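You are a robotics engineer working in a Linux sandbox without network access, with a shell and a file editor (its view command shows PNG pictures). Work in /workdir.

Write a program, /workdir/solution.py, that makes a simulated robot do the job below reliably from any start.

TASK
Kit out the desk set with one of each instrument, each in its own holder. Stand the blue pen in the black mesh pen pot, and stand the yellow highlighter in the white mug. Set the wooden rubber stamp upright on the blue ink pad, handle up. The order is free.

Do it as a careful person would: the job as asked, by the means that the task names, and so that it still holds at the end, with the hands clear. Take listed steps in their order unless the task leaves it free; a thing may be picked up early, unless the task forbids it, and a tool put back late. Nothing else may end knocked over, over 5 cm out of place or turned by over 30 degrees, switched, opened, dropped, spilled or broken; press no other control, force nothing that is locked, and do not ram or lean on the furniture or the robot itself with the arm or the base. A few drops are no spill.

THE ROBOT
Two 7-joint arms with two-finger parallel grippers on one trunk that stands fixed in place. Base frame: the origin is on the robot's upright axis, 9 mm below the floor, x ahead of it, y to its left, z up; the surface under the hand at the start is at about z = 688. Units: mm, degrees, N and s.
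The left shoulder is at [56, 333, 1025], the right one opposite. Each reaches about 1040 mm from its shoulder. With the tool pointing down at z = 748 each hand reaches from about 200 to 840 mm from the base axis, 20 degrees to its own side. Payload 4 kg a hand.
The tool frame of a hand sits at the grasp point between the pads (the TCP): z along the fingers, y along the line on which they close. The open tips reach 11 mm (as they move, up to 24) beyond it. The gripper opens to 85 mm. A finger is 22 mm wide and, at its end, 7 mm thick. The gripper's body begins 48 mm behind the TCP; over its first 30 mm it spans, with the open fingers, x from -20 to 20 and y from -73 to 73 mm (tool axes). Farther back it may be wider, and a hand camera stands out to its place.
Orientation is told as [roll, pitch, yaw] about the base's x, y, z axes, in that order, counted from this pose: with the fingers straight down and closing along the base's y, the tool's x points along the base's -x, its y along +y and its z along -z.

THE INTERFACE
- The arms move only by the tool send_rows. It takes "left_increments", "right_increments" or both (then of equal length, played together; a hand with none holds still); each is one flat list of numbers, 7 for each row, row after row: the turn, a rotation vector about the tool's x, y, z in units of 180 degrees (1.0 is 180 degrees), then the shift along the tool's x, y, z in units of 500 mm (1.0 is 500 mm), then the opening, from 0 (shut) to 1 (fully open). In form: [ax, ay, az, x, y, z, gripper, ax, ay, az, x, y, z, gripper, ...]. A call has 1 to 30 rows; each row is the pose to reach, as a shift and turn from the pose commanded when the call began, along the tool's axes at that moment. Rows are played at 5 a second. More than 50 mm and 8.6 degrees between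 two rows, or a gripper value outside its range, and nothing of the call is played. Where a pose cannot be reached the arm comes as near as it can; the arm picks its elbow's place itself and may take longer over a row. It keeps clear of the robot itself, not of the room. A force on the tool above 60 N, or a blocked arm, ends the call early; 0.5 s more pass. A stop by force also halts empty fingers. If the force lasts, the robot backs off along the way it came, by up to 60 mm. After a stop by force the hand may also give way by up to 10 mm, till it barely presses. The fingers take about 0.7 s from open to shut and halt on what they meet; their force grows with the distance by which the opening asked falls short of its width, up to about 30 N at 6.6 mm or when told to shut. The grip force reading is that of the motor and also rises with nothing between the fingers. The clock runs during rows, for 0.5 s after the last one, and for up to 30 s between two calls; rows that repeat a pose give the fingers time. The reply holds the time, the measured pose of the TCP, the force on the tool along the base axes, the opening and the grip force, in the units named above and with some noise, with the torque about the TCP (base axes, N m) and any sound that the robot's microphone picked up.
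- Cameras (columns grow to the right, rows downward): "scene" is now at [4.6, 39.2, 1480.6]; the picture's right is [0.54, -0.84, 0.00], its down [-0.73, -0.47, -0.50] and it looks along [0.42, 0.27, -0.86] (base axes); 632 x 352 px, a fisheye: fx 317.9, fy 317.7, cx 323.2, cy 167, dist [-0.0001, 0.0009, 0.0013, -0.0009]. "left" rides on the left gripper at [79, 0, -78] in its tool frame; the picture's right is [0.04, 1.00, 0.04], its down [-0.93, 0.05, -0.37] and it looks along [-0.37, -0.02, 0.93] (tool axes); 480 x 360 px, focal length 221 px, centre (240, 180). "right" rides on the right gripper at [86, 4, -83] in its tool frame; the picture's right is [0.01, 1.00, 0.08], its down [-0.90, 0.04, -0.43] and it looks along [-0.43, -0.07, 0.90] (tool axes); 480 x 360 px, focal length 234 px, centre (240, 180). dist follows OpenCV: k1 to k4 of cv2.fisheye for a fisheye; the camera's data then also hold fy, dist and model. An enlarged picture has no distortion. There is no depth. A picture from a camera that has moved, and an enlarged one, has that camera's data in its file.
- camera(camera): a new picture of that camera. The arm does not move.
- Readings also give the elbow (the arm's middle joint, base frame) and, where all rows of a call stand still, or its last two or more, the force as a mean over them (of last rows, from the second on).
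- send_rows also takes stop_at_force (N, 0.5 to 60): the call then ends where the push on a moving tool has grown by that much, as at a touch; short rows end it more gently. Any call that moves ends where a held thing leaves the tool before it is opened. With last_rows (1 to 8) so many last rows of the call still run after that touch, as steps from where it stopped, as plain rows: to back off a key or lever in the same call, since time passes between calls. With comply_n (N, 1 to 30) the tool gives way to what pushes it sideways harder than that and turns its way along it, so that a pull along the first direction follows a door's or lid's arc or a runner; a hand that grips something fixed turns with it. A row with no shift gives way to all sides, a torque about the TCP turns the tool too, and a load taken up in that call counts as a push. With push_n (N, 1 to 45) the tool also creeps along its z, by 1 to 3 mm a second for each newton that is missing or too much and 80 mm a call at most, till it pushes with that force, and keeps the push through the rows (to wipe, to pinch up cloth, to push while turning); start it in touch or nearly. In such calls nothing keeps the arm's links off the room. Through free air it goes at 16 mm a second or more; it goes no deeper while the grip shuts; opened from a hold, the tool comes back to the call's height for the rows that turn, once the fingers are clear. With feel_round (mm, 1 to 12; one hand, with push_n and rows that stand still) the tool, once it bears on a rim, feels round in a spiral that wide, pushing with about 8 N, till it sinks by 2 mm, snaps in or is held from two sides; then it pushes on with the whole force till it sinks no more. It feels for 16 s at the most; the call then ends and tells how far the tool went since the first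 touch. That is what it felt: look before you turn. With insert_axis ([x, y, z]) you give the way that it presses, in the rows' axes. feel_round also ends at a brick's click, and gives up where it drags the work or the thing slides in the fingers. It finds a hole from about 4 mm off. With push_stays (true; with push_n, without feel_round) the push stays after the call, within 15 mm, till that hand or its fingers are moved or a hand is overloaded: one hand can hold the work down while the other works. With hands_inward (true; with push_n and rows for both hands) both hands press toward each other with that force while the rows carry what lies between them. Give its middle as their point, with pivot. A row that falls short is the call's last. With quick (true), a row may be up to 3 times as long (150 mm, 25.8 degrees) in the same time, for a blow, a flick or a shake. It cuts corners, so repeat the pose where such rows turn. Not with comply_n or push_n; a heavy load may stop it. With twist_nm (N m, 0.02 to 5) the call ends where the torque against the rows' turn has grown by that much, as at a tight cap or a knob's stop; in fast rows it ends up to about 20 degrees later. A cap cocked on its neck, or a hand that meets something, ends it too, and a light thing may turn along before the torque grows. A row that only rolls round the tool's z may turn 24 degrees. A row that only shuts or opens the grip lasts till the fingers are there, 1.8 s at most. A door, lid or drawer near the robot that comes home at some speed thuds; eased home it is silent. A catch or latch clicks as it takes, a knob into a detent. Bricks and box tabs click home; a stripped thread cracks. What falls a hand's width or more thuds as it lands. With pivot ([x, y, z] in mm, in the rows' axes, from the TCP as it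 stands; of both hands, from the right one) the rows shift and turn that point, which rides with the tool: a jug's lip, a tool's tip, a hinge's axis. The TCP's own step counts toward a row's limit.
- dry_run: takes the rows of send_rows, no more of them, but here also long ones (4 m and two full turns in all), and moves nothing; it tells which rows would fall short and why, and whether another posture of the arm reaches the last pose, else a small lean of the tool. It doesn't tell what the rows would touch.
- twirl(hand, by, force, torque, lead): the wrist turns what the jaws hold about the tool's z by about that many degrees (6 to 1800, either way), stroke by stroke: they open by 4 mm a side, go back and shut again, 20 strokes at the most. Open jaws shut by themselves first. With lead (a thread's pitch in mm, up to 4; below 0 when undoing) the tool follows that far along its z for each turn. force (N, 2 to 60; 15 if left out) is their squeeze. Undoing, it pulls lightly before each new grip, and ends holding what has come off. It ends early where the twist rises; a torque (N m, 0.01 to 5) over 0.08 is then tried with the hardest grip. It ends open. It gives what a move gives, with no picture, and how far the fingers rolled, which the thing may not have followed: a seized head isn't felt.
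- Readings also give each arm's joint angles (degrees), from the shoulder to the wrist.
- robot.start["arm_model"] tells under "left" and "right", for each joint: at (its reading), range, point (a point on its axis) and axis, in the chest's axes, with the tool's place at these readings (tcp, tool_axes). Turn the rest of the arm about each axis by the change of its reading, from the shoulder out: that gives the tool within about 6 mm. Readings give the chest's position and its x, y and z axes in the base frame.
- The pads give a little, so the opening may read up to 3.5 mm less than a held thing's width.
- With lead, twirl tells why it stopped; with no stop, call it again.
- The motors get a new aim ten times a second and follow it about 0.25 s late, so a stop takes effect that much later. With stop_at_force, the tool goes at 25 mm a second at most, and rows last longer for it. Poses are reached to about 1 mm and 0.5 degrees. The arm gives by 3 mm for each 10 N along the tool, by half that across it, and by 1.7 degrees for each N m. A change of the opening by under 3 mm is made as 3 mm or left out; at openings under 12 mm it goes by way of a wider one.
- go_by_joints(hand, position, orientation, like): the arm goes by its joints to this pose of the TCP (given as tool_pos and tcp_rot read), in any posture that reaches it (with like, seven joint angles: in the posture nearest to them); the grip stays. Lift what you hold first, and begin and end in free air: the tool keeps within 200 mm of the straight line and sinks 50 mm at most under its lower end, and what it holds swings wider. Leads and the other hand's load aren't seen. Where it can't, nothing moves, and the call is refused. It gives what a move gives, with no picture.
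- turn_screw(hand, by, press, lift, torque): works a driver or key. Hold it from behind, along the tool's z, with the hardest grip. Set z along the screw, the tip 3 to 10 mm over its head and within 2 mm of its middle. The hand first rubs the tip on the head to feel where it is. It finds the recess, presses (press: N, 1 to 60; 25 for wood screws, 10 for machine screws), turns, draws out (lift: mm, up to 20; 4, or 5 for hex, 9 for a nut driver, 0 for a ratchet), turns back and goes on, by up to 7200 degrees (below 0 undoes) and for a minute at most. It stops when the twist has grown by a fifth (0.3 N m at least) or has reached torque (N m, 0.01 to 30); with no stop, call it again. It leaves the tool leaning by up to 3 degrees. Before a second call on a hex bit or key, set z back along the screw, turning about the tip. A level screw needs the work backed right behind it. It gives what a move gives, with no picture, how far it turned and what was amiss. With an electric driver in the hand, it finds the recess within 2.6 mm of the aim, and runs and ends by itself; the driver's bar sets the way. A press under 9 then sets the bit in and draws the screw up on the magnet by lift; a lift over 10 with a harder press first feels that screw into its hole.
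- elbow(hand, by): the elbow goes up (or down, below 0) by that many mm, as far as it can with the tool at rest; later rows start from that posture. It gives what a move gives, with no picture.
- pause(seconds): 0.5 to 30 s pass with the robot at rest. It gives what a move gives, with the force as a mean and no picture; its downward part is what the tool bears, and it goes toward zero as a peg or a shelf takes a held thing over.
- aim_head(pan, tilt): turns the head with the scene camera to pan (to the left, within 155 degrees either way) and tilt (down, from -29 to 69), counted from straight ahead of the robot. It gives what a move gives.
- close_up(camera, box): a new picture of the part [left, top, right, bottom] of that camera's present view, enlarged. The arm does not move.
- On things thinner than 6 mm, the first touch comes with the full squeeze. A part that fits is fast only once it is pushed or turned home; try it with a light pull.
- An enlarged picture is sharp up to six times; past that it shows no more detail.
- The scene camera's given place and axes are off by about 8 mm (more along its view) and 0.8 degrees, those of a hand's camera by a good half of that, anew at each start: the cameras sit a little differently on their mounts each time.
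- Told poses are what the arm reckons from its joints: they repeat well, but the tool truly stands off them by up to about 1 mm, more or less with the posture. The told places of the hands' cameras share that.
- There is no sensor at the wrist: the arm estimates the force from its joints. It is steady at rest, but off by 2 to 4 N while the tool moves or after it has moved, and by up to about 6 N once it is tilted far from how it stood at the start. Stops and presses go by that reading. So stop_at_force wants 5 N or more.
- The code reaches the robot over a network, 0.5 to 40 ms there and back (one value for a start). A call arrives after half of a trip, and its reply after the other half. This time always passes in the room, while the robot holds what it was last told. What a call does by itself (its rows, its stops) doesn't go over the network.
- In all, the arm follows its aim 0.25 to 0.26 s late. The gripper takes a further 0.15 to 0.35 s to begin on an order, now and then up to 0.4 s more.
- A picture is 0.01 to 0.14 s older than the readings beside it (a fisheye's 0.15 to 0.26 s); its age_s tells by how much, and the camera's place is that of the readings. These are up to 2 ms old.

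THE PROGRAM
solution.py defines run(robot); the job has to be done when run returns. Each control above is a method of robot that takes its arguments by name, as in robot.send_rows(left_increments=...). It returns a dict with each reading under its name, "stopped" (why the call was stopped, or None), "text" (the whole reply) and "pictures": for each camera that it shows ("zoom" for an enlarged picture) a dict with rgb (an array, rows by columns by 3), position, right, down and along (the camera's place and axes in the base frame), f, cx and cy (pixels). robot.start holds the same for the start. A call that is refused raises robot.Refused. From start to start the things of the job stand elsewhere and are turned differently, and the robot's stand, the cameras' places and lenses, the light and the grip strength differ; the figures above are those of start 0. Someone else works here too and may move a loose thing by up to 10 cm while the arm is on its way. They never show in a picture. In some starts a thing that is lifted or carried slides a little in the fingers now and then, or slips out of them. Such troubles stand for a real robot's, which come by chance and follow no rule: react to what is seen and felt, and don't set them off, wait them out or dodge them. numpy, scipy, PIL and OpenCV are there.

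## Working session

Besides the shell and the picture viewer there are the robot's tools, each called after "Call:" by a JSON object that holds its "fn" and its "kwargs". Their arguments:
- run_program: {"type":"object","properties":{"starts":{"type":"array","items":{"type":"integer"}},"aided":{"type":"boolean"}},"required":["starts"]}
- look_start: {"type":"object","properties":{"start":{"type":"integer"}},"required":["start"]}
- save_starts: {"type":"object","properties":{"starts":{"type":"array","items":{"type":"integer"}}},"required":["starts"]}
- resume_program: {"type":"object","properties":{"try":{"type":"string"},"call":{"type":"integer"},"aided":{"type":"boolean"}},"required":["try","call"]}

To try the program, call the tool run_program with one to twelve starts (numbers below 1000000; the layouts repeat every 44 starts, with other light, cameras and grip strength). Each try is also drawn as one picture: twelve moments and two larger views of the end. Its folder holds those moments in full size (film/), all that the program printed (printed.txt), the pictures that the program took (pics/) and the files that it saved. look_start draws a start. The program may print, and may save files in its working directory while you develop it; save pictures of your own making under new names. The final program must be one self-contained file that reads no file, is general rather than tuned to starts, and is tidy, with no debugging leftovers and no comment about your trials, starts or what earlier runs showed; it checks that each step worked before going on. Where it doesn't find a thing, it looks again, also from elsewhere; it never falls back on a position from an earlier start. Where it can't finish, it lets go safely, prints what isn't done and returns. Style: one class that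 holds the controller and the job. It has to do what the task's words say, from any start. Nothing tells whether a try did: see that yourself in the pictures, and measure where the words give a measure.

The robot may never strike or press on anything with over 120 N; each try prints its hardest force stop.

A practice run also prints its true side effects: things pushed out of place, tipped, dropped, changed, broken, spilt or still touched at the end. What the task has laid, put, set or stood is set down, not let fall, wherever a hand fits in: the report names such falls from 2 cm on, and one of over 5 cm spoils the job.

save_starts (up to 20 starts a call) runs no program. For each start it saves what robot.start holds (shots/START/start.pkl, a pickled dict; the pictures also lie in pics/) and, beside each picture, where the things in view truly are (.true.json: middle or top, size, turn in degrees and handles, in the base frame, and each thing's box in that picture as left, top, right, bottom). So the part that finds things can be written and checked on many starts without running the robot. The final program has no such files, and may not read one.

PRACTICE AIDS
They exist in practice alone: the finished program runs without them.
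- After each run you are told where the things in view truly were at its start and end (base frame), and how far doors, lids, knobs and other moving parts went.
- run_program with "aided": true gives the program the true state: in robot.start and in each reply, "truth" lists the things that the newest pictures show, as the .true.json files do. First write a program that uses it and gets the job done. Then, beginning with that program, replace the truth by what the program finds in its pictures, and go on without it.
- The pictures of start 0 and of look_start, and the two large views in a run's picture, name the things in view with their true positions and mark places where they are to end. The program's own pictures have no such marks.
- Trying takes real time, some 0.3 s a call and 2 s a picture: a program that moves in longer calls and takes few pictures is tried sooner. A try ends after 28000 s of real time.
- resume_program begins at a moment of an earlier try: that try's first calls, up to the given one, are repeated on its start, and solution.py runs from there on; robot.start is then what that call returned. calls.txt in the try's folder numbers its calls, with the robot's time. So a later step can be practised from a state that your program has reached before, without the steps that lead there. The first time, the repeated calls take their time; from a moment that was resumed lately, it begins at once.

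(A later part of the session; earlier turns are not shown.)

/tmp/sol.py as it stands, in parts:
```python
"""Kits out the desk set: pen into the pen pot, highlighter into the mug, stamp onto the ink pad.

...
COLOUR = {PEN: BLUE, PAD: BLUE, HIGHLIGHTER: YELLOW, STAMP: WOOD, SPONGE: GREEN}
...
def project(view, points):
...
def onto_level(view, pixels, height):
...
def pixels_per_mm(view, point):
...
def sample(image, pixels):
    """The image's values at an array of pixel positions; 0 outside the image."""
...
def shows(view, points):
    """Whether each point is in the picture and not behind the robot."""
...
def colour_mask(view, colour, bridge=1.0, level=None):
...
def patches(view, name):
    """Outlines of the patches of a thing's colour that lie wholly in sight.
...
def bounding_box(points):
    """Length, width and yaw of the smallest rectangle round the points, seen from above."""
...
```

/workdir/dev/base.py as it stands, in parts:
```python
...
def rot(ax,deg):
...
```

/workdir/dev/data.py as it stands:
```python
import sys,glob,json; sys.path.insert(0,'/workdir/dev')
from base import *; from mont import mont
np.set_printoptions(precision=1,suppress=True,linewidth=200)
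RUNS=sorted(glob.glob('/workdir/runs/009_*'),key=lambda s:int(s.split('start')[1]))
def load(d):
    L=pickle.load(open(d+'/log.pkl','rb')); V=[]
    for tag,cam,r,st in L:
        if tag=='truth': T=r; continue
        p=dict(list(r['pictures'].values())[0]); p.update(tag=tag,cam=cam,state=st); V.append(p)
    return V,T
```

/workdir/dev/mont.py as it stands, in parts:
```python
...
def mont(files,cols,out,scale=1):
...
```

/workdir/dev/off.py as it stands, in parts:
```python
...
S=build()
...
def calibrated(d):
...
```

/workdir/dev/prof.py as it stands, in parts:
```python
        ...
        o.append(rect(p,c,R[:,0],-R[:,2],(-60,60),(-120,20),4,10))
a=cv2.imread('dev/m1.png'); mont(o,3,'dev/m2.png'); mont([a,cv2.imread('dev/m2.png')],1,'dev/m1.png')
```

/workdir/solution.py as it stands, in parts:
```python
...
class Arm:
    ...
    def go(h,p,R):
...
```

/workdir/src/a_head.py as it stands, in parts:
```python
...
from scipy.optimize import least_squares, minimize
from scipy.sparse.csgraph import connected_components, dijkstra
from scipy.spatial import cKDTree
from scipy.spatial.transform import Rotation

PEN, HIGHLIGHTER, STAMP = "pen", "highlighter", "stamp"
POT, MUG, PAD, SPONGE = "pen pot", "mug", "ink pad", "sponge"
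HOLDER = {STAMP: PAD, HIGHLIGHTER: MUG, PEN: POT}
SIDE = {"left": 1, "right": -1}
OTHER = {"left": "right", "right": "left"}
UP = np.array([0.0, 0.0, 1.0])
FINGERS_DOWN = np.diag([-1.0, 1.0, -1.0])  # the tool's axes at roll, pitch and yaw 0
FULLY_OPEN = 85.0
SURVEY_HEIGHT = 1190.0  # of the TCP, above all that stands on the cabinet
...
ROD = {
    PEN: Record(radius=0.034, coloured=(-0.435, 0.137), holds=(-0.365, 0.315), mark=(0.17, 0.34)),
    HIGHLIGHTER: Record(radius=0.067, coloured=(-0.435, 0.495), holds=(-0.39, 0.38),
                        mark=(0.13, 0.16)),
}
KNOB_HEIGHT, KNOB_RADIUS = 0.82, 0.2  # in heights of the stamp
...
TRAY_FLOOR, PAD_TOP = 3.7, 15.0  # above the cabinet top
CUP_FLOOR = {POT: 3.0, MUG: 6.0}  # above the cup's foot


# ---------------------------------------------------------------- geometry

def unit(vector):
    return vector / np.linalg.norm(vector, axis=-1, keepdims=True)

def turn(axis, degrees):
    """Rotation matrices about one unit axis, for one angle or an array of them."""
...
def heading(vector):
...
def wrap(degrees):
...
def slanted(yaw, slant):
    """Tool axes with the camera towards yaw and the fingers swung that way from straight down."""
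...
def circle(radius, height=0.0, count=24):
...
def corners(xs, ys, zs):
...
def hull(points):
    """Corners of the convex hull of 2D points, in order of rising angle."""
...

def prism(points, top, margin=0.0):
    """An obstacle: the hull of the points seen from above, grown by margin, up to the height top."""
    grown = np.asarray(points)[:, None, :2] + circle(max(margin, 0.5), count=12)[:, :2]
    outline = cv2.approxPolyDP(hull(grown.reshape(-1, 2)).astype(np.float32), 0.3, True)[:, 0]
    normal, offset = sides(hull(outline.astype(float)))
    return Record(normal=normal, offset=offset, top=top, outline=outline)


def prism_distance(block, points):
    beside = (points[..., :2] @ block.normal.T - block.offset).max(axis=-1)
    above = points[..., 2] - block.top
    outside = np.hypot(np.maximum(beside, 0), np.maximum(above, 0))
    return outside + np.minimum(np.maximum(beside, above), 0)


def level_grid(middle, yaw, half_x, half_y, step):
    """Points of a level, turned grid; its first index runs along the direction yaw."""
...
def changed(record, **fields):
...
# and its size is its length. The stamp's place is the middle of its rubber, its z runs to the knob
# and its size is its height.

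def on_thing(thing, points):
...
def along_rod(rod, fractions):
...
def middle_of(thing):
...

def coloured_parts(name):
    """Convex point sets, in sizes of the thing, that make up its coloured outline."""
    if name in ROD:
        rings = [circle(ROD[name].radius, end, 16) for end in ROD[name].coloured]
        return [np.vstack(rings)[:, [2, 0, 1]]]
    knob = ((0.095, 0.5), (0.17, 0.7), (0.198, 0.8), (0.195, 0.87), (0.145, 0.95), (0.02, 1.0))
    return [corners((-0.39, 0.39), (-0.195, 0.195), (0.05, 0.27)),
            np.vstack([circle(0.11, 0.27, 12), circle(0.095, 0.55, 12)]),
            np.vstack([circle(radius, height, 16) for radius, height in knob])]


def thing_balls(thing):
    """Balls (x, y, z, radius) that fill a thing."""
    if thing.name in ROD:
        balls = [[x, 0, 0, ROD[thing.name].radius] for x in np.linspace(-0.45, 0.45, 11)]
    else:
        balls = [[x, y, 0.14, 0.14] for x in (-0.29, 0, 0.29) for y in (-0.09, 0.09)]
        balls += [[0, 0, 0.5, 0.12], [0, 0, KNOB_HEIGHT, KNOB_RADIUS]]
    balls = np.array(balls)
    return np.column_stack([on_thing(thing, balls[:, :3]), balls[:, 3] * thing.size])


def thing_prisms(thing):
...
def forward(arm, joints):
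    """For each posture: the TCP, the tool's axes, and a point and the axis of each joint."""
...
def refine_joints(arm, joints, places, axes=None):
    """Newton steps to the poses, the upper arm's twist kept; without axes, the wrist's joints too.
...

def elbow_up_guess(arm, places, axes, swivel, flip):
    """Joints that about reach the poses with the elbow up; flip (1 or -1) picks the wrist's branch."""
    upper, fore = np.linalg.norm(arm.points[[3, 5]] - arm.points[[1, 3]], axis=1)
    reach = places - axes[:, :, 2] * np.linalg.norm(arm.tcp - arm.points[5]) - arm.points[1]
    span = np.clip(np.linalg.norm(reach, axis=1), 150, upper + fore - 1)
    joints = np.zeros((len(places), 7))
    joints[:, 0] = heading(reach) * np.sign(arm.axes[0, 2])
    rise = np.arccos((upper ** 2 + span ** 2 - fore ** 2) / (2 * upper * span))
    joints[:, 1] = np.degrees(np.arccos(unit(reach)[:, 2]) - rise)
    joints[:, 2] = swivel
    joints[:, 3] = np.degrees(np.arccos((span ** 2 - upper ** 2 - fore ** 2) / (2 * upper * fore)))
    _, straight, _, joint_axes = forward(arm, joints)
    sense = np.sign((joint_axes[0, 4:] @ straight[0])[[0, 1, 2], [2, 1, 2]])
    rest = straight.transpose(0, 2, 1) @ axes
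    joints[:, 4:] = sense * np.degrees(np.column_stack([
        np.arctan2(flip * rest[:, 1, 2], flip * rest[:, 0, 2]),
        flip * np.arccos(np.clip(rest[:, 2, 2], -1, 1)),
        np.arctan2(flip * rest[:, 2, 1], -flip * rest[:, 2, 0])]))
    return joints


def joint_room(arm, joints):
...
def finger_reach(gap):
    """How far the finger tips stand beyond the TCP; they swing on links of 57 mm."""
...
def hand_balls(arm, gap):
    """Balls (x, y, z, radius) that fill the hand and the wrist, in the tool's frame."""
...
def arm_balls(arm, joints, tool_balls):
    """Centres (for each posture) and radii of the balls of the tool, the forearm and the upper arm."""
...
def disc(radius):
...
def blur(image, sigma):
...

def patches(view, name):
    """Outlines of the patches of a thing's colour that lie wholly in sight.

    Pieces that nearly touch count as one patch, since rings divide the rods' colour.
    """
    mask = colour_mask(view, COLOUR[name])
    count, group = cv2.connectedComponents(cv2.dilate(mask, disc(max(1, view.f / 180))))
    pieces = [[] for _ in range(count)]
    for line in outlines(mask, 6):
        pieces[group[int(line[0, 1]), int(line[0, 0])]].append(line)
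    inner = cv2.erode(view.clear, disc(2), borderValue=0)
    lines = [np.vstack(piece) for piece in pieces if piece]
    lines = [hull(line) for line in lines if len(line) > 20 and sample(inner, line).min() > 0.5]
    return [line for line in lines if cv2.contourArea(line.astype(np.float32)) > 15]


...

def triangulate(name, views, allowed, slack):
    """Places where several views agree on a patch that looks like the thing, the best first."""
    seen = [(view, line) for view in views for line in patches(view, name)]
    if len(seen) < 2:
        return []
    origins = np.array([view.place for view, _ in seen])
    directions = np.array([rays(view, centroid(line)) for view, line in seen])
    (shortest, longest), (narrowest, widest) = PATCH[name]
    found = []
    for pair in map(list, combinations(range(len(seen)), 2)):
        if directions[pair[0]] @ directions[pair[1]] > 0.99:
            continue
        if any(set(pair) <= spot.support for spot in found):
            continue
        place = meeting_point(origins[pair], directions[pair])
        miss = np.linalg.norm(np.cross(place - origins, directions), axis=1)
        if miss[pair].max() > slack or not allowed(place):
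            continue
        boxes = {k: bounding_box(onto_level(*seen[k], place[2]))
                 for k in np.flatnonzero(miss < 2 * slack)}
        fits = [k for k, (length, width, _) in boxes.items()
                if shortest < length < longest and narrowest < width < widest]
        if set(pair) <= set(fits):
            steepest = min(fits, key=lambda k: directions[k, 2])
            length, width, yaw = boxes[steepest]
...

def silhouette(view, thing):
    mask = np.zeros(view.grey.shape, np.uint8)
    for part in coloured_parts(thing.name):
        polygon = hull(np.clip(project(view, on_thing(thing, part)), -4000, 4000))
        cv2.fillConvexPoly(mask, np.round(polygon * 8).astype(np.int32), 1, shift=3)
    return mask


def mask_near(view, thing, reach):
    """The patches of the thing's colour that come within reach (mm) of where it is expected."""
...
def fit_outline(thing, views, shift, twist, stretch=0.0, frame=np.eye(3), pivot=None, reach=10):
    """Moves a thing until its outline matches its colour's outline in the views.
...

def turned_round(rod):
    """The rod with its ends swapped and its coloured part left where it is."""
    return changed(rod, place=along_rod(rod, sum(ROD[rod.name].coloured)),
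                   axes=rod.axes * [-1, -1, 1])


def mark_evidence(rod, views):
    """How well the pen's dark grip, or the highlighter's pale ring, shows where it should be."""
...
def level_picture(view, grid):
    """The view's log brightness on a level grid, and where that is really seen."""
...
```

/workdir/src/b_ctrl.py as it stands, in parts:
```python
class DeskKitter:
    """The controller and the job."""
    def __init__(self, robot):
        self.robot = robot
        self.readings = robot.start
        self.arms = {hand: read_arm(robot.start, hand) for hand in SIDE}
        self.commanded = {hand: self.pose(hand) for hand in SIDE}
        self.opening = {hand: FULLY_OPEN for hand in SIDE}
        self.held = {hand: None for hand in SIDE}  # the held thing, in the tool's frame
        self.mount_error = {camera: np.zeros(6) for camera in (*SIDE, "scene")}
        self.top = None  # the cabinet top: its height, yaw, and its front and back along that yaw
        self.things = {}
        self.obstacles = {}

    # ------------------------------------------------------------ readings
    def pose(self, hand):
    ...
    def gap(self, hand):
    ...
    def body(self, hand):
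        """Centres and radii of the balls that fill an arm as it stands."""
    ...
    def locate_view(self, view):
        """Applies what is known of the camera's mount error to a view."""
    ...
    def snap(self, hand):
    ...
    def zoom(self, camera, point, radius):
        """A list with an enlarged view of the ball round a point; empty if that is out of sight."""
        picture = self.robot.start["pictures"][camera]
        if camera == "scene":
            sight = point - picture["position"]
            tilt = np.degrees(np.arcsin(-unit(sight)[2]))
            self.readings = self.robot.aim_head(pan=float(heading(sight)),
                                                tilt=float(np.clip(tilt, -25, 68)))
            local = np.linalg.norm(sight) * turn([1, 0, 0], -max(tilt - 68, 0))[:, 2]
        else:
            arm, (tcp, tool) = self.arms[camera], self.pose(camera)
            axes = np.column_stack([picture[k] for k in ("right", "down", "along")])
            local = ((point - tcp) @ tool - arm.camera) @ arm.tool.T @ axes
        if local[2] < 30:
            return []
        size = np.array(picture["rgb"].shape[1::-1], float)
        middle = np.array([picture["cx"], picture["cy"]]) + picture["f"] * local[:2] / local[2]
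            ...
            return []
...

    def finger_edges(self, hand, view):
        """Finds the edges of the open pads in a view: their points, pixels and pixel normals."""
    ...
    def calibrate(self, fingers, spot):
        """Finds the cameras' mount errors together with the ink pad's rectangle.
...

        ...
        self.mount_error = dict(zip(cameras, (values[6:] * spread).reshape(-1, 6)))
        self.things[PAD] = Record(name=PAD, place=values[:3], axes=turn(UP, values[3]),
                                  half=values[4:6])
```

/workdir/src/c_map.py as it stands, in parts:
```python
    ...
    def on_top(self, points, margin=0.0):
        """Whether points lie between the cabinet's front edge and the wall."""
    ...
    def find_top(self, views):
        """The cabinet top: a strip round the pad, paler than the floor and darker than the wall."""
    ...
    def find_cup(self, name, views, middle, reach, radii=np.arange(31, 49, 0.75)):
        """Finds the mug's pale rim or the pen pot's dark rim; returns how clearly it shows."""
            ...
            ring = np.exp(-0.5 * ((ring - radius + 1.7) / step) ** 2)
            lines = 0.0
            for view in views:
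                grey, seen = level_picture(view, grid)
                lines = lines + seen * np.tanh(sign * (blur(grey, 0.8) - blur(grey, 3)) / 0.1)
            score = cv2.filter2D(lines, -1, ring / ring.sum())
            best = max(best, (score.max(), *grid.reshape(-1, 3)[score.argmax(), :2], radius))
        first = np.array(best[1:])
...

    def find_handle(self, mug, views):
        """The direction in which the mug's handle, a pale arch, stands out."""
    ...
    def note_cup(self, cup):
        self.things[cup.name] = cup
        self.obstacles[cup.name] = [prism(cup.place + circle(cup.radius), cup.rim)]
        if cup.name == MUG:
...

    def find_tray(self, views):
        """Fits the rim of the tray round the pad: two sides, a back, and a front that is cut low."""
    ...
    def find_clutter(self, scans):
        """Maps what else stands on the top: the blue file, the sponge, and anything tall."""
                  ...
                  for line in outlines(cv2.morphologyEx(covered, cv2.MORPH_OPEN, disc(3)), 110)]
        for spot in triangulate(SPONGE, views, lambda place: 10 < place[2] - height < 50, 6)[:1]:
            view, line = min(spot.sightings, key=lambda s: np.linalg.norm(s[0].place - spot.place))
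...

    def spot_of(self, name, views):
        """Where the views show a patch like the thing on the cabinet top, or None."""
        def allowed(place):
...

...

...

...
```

View /workdir/dev/m1.png

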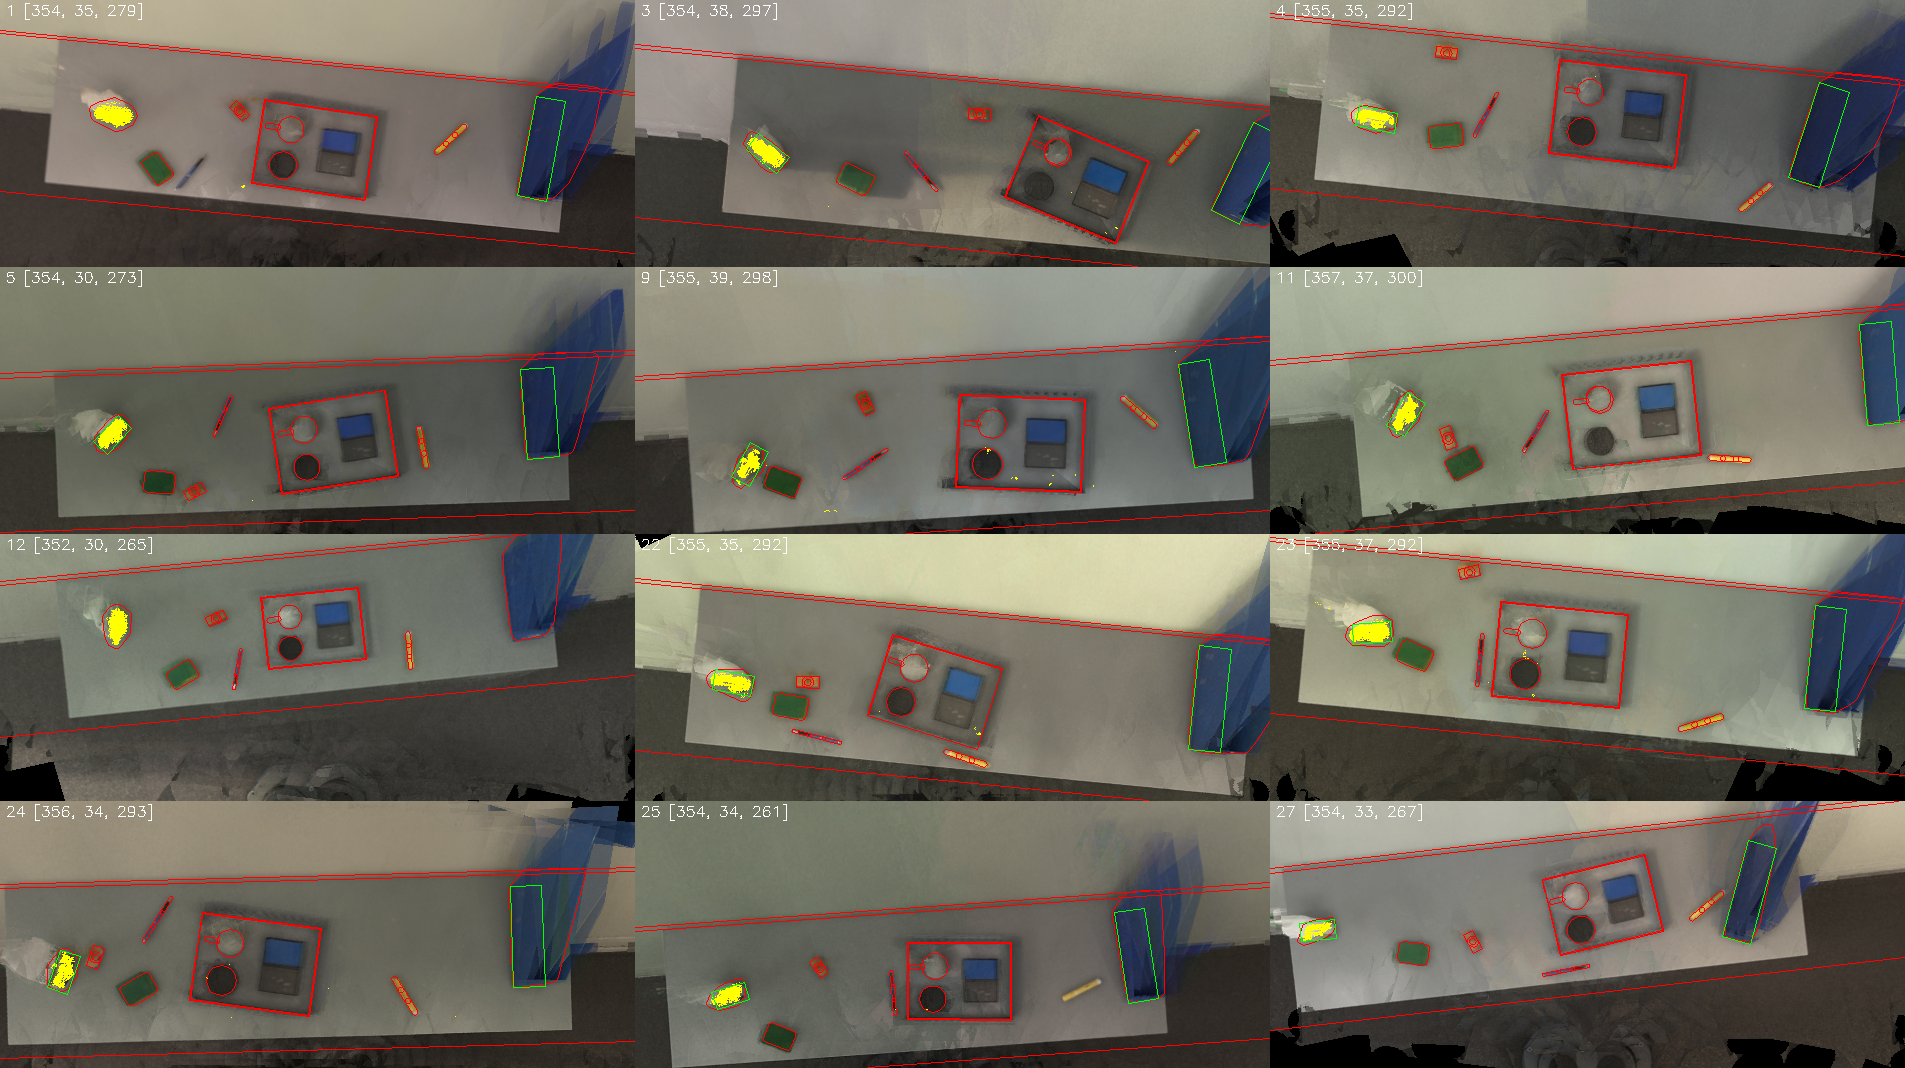

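```bash
cd /workdir && cat > dev/t2.py <<'E'
from off import *
out=[]
for k,n,tn in((1,S.PEN,'pen'),(25,S.HIGHLIGHTER,'highlighter'),(22,S.PEN,'pen'),(11,S.HIGHLIGHTER,'highlighter')):
    K,W,T,k=calibrated(f'/workdir/runs/009_start{k}')
    c=np.array(T[tn]['centre']); row=[]
    for v in W:
        if v.tag in('start','park','scan','low') and S.shows(v,c)[0]:
            u=S.project(v,c); s=S.pixels_per_mm(v,c); h=int(90*s)
            m=S.colour_mask(v,S.COLOUR[n]); im=v.rgb[...,::-1].copy()
            M=np.array([[1,0,h-u[0]],[0,1,h-u[1]]])*(80/h)
            a=cv2.warpAffine(im,M,(160,160)); b=cv2.warpAffine(np.dstack([m*255,m*255,(1-v.clear)*255]).astype(np.uint8),M,(160,160),flags=0)
            for l in S.patches(v,n): cv2.polylines(b,[(np.c_[l,np.ones(len(l))]@M.T).astype(np.int32)],True,(0,0,255))
            row.append(np.vstack([a,b]))
            ax=rot('z',T[tn]['yaw'])[:,0]; P=S.project(v,c+np.outer(np.linspace(-45,5,9),ax))
            print(k,v.tag,v.camera,round(s,2),np.median(S.sample(v.hue,P)).round(),np.median(S.sample(v.chroma,P)).round(2),[np.round(S.bounding_box(S.onto_level(v,l,c[2]))) for l in S.patches(v,n) if np.linalg.norm(l.mean(0)-u)<h])
    row=row[:12]+[np.zeros((320,160,3),np.uint8)]*(12-len(row)); out+=row
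mont(out,12,'dev/m2.png')
E
python3 -W ignore dev/t2.py
```

```text
1 start left 0.46 115.0 0.3 [array([ 40.,   8., 143.]), array([ 25.,   7., 139.])]
1 park left 0.34 109.0 0.24 []
1 park right 0.38 114.0 0.19 [array([ 45.,   9., 139.])]
1 scan left 0.34 108.0 0.22 []
1 scan left 0.35 107.0 0.22 []
1 scan left 0.34 112.0 0.25 []
1 scan left 0.35 113.0 0.29 [array([ 34.,   8., 139.])]
1 scan left 0.35 114.0 0.32 [array([ 73.,   8., 143.])]
1 scan left 0.36 111.0 0.17 []
1 scan right 0.37 114.0 0.2 [array([ 28.,  11., 139.])]
1 low left 0.56 120.0 0.19 [array([ 30.,  10., 142.]), array([ 45.,   6., 141.])]
25 start right 0.58 -78.0 0.6 [array([116.,  18., 116.])]
25 park left 0.39 -77.0 0.64 []
25 scan right 0.4 -74.0 0.45 [array([ 59.,  14., 116.]), array([ 38.,  16., 119.])]
25 scan right 0.42 -72.0 0.41 [array([ 61.,  14., 116.]), array([ 37.,  15., 119.])]
25 scan right 0.41 -73.0 0.43 [array([ 61.,  14., 116.]), array([ 36.,  15., 121.])]
25 scan right 0.42 -73.0 0.42 [array([ 61.,  14., 116.]), array([ 36.,  14., 116.])]
25 scan right 0.42 -73.0 0.45 [array([ 61.,  14., 116.]), array([ 37.,  15., 112.])]
25 low right 0.7 -78.0 0.56 []
22 start left 0.54 115.0 0.41 [array([49., 10., 77.]), array([31., 10., 76.])]
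22 start right 0.53 122.0 0.46 [array([88., 10., 76.])]
22 scan left 0.46 113.0 0.34 [array([46.,  8., 73.])]
22 scan left 0.47 112.0 0.35 [array([28.,  8., 76.]), array([48.,  8., 76.])]
22 scan left 0.45 114.0 0.39 [array([30.,  9., 77.]), array([47.,  9., 75.])]
22 scan left 0.46 116.0 0.44 [array([86., 11., 76.])]
22 scan left 0.45 116.0 0.43 [array([69., 11., 76.])]
11 start right 0.68 -71.0 0.67 [array([119.,  20.,  87.])]
11 park right 0.5 -72.0 0.68 []
11 scan right 0.51 -73.0 0.74 [array([22., 18., 85.])]
11 scan right 0.53 -74.0 0.8 []
11 scan right 0.52 -74.0 0.8 [array([118.,  20.,  87.])]
11 scan right 0.54 -73.0 0.73 [array([117.,  19.,  87.])]
11 scan right 0.53 -71.0 0.63 [array([119.,  19.,  87.])]
11 scan right 0.57 -40.0 0.04 []
11 low left 0.6 -65.0 0.37 []
11 low right 0.71 -72.0 0.7 []
```

View /workdir/dev/m2.png

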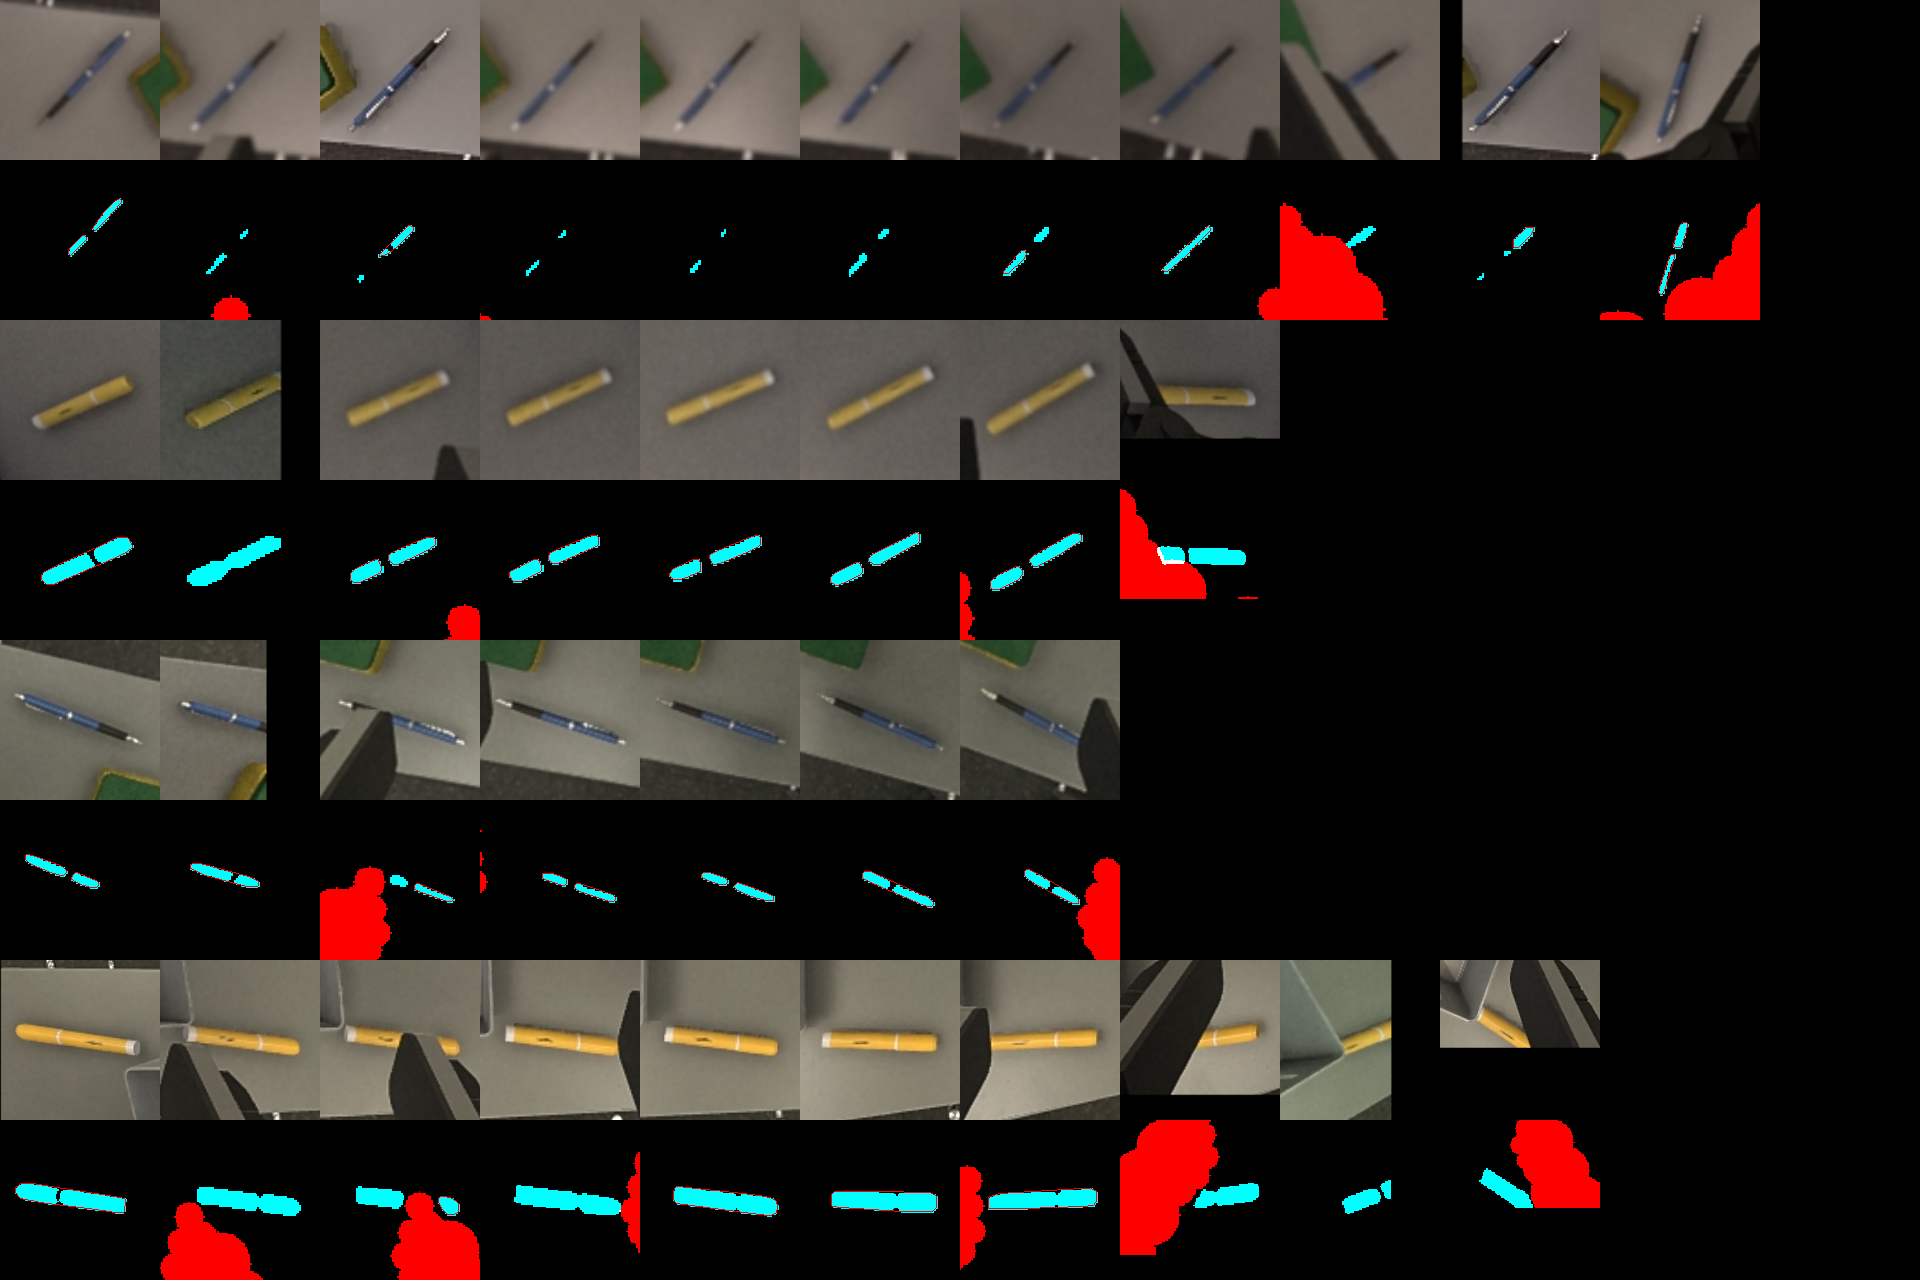

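```bash
cd /workdir && python3 - <<'E'
def sub(f,*pairs):
    s=open(f).read()
    for a,b in pairs:
        assert s.count(a)==1,(f,a,s.count(a))
        s=s.replace(a,b)
    open(f,'w').write(s)
open('dev/ed.py','w').write('''def sub(f,*pairs):
    f='/workdir/src/'+f; s=open(f).read()
    for a,b in pairs:
        assert s.count(a)==1,(f,a,s.count(a))
        s=s.replace(a,b)
    open(f,'w').write(s)
def cut(f,a,b,new):
    f='/workdir/src/'+f; s=open(f).read(); assert s.count(a)==1,(a,s.count(a)); i=s.index(a); j=s.index(b,i+1) if b else len(s)
    open(f,'w').write(s[:i]+new+s[j:])
''')
import sys; sys.path.insert(0,'dev')
from ed import *
sub('a_head.py',
("import connected_components, dijkstra\nfrom scipy.spatial import cKDTree\n","import connected_components\nfrom scipy.spatial import cKDTree\nfrom scipy.spatial.distance import cdist\n"),
("CUP_FLOOR = {POT: 3.0, MUG: 6.0}  # above the cup's foot\n","""CUP_FLOOR = {POT: 3.0, MUG: 6.0}  # above the cup's foot

HOVER = 75.0  # how far above a grip, or a place to set down, the straight way begins
LEAST_ROOM = 3.0  # between the hand and anything mapped
TOUCH_FORCE = 6.0
GOOD_MATCH = 0.55  # overlap of a thing's drawn and seen outline from which it counts as found
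"""),
('''def prism(points, top, margin=0.0):
    """An obstacle: the hull of the points seen from above, grown by margin, up to the height top."""
''','''def prism(points, top, margin=0.0, wall=np.inf):
    """An obstacle: the hull of the points seen from above, grown by margin, up to the height top.

    With a wall thickness it is hollow.
    """
'''),
("top=top, outline=outline)","top=top, wall=wall, outline=outline)"),
("    above = points[..., 2] - block.top\n","    beside = np.maximum(beside, -beside - block.wall)\n    above = points[..., 2] - block.top\n"),
("# and its size is its height.\n","# and its size is its height. The ink pad's place is the middle of its blue face, its size its length.\n"),
('''def coloured_parts(name):
    """Convex point sets, in sizes of the thing, that make up its coloured outline."""
''','''def grip_width(thing):
    return 2 * thing.size * (ROD[thing.name].radius if thing.name in ROD else KNOB_RADIUS)


def seen_from_tool(thing, tcp, tool):
    return changed(thing, place=tool.T @ (thing.place - tcp), axes=tool.T @ thing.axes)


def carried(held, tcp, tool):
    return changed(held, place=tcp + tool @ held.place, axes=tool @ held.axes)


def tool_poses(held, places, axes):
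    """The poses of the tool that bring a thing, held in this way, to the places and axes."""
    tool = axes @ held.axes.T
    return places - tool @ held.place, tool


def rod_axes(direction):
    """Axes with x in this direction and y level."""
    return turn(UP, heading(direction)) @ turn([0, 1, 0], -np.degrees(np.arcsin(direction[2])))


def coloured_parts(name):
    """Convex point sets, in sizes of the thing, that make up its coloured outline."""
    if name == PAD:
        return [corners((-0.5, 0.5), (-0.32, 0.32), [0])]
'''),
('''np.linspace(-0.45, 0.45, 11)]
    else:''','''np.linspace(-0.45, 0.45, 11)]
    elif thing.name == PAD:
        balls = [[x, y, -0.06, 0.06] for x in (-0.44, -0.15, 0.15, 0.44) for y in (-0.26, 0, 0.26)]
    else:'''),
("def elbow_up_guess(arm, places, axes, swivel, flip):","def elbow_up_guess(arm, places, axes, flip):"),
("    joints[:, 2] = swivel\n",""),
('''def patches(view, name):''','''def patches(view, name, height):'''),
('''    count, group = cv2.connectedComponents(cv2.dilate(mask, disc(max(1, view.f / 180))))
''','''    scale = view.f / max(view.place[2] - height, 150)
    count, group = cv2.connectedComponents(cv2.dilate(mask, disc(1 + 3 * scale)))
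'''),
('''def triangulate(name, views, allowed, slack):
    """Places where several views agree on a patch that looks like the thing, the best first."""
    seen = [(view, line) for view in views for line in patches(view, name)]
''','''def triangulate(name, views, lowest, highest, slack):
    """Places where several views agree on a patch that looks like the thing, the best first."""
    seen = [(view, line) for view in views for line in patches(view, name, lowest)]
'''),
("or not allowed(place):","or not lowest < place[2] < highest:"),
('''    return changed(rod, place=along_rod(rod, sum(ROD[rod.name].coloured)),
                   axes=rod.axes * [-1, -1, 1])''','''    return changed(rod, place=along_rod(rod, sum(ROD[rod.name].coloured)),
                   axes=rod_axes(-rod.axes[:, 0]))'''),
('''def silhouette(view, thing):
    mask = np.zeros(view.grey.shape, np.uint8)
    for part in coloured_parts(thing.name):
        polygon = hull(np.clip(project(view, on_thing(thing, part)), -4000, 4000))
        cv2.fillConvexPoly(mask, np.round(polygon * 8).astype(np.int32), 1, shift=3)
    return mask
''','''def covered_by(view, parts):
    """The pixels that convex sets of points cover."""
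    mask = np.zeros(view.grey.shape, np.uint8)
    for part in parts:
        polygon = hull(np.clip(project(view, part), -4000, 4000))
        cv2.fillConvexPoly(mask, np.round(polygon * 8).astype(np.int32), 1, shift=3)
    return mask


def silhouette(view, thing):
    return covered_by(view, [on_thing(thing, part) for part in coloured_parts(thing.name)])
'''),
('''def turned_round(rod):''','''def likeliest(guesses, views, reach):
    """The guesses at a thing's pose, all within reach of the first, sorted by how well they match."""
    masks = [mask_near(view, guesses[0], reach) for view in views]
    return sorted(guesses, key=lambda guess: -sum(map(overlap, views, [guess] * len(views), masks)))


def turned_round(rod):'''),
)
sub('b_ctrl.py',
("        self.commanded = {hand: self.pose(hand) for hand in SIDE}\n",""),
("        self.obstacles = {}\n","""        self.obstacles = {"trunk": [prism(corners((-200, 110), (-170, 170), [0]), 1560)]}
        self.astray = set(HOLDER)  # instruments that have to be looked for
        self.done = set()
"""),
('''        self.things[PAD] = Record(name=PAD, place=values[:3], axes=turn(UP, values[3]),
                                  half=values[4:6])''','''        self.things[PAD] = Record(name=PAD, place=values[:3], axes=turn(UP, values[3]),
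                                  size=2 * values[4])'''))
cut('b_ctrl.py','''        if camera == "scene":
            sight''','''        if local[2] < 30''','''        if camera == "scene":
            sight = unit(point - picture["position"])
            tilt = np.clip(np.degrees(np.arcsin(-sight[2])), -25, 68)
            self.readings = self.robot.aim_head(pan=float(heading(sight)), tilt=float(tilt))
            picture = self.robot.camera(camera=camera)["pictures"][camera]
        else:
            arm, (tcp, tool) = self.arms[camera], self.pose(camera)
            point = arm.tcp + arm.tool @ tool.T @ (point - tcp)
        local = np.array([picture[k] for k in ("right", "down", "along")]) @ (point - picture["position"])
''')
sub('b_ctrl.py',('''    def finger_edges(''','''    def look(self, point, radius):
        """Enlarged views of a place by all cameras that have it in sight."""
        return [view for camera in self.mount_error for view in self.zoom(camera, point, radius)]

    def finger_edges('''))
sub('c_map.py',
("triangulate(SPONGE, views, lambda place: 10 < place[2] - height < 50, 6)","triangulate(SPONGE, views, height + 10, height + 50, 6)"),
("circle(cup.radius), cup.rim)]","circle(cup.radius), cup.rim, wall=5)]"),
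('''            lines = 0.0
            for view in views:
                grey, seen = level_picture(view, grid)
                lines = lines + seen * np.tanh(sign * (blur(grey, 0.8) - blur(grey, 3)) / 0.1)
            score = cv2.filter2D(lines, -1, ring / ring.sum())
''','''            lines, count = 0.0, 0.0
            for view in views:
                grey, seen = level_picture(view, grid)
                thin = np.tanh(sign * (blur(grey, 0.8) - blur(grey, 3)) / 0.1)
                shade = np.tanh(sign * (grey - np.median(view.grey[view.clear > 0.5])) / 0.3)
                lines, count = lines + seen * (thin + 0.5 * shade), count + seen
            score = cv2.filter2D(lines / np.maximum(count, 1), -1, ring / ring.sum())
'''))
cut('c_map.py','    def spot_of(',None,'''    def unobstructed(self, thing, views):
        """The views in which nothing mapped hides much of a thing, its own holder apart."""
        points = thing_balls(thing)[:, :3]
        skip = (thing.name, HOLDER.get(thing.name), "cabinet", "trunk")

        def in_sight(view):
            lines = points[:, None] + unit(view.place - points)[:, None] * np.c_[12:400:3]
            return np.mean((self.clearance(lines, 0, skip) > 0) & shows(view, points))

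        return [view for view in views if in_sight(view) > 0.6]

    def measure(self, name, spot):
        """The pose and size of a thing at a spot, whichever way it stands or lies."""
        views = sorted((view for view, _ in spot.sightings),
                       key=lambda view: unit(spot.place - view.place)[2])[:4]
        known = self.things.get(name)
        stretch = 0.0 if known else 0.1
        if name in ROD:
            start, end = ROD[name].coloured
            size = known.size if known else (spot.length - 3) / (end - start)
            axes = turn(UP, spot.yaw)
            rod = Record(name=name, place=spot.place - axes[:, 0] * size * (start + end) / 2,
                         axes=axes, size=size)
            rod = fit_outline(rod, views, (9, 9, 9), (0, 20, 20), stretch, axes, spot.place, 14)
            rod.axes = rod_axes(rod.axes[:, 0])
            thing = max(rod, turned_round(rod), key=lambda way: mark_evidence(way, views))
            resting = self.top.height + grip_width(thing) / 2
        else:
            size = known.size if known else 78.0
            ways = (np.eye(3), turn([1, 0, 0], 90), turn([0, 1, 0], 108))
            guesses = [Record(name=name, place=spot.place - 0.42 * size * axes[:, 2], axes=axes, size=size)
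                       for way, span in zip(ways, (180, 360, 360))
                       for axes in turn(UP, np.arange(0, span, 15)) @ way]
            thing = max((fit_outline(guess, views, (9, 9, 9), (8, 8, 20), stretch)
                         for guess in likeliest(guesses, views, 25)[:3]), key=lambda fit: fit.match)
            resting = self.top.height
        if thing.axes[2, 2] < 0.993:
            return thing
        thing.axes = turn(UP, heading(thing.axes[:, 0]))
        if abs(thing.place[2] - resting) < 8:
            thing.place[2] = resting
        return fit_outline(thing, views, (5, 5, 0), (0, 0, 10), stretch)

    def find_loose(self, name, views):
        """The instrument as it lies about on the cabinet in these views, or None."""
        def plausible(spot):
            slender = spot.length / spot.width
            inside = any(prism_distance(block, spot.place) < 0 for block in self.obstacles["clutter"])
            return (slender < 3 if name == STAMP else slender > 3.5) and not inside

        height = self.top.height
        spots = triangulate(name, views, height - 10, height + 150, 9 if name == STAMP else 6)
        spots = [spot for spot in spots if self.on_top(spot.place, -20) and plausible(spot)]
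        fits = [self.measure(name, spot) for spot in spots[:3]]
        return max([fit for fit in fits if fit.match > GOOD_MATCH], key=lambda fit: fit.match, default=None)

    def find_in_cup(self, rod, cup, views):
        """The rod as it stands in the cup in these views, or None."""
        mouth = circle(cup.radius, cup.rim) + cup.place * [1, 1, 0]
        walls = [covered_by(view, [np.vstack([mouth, cup.place + circle(cup.radius)])])
                 > covered_by(view, [mouth]) for view in views]
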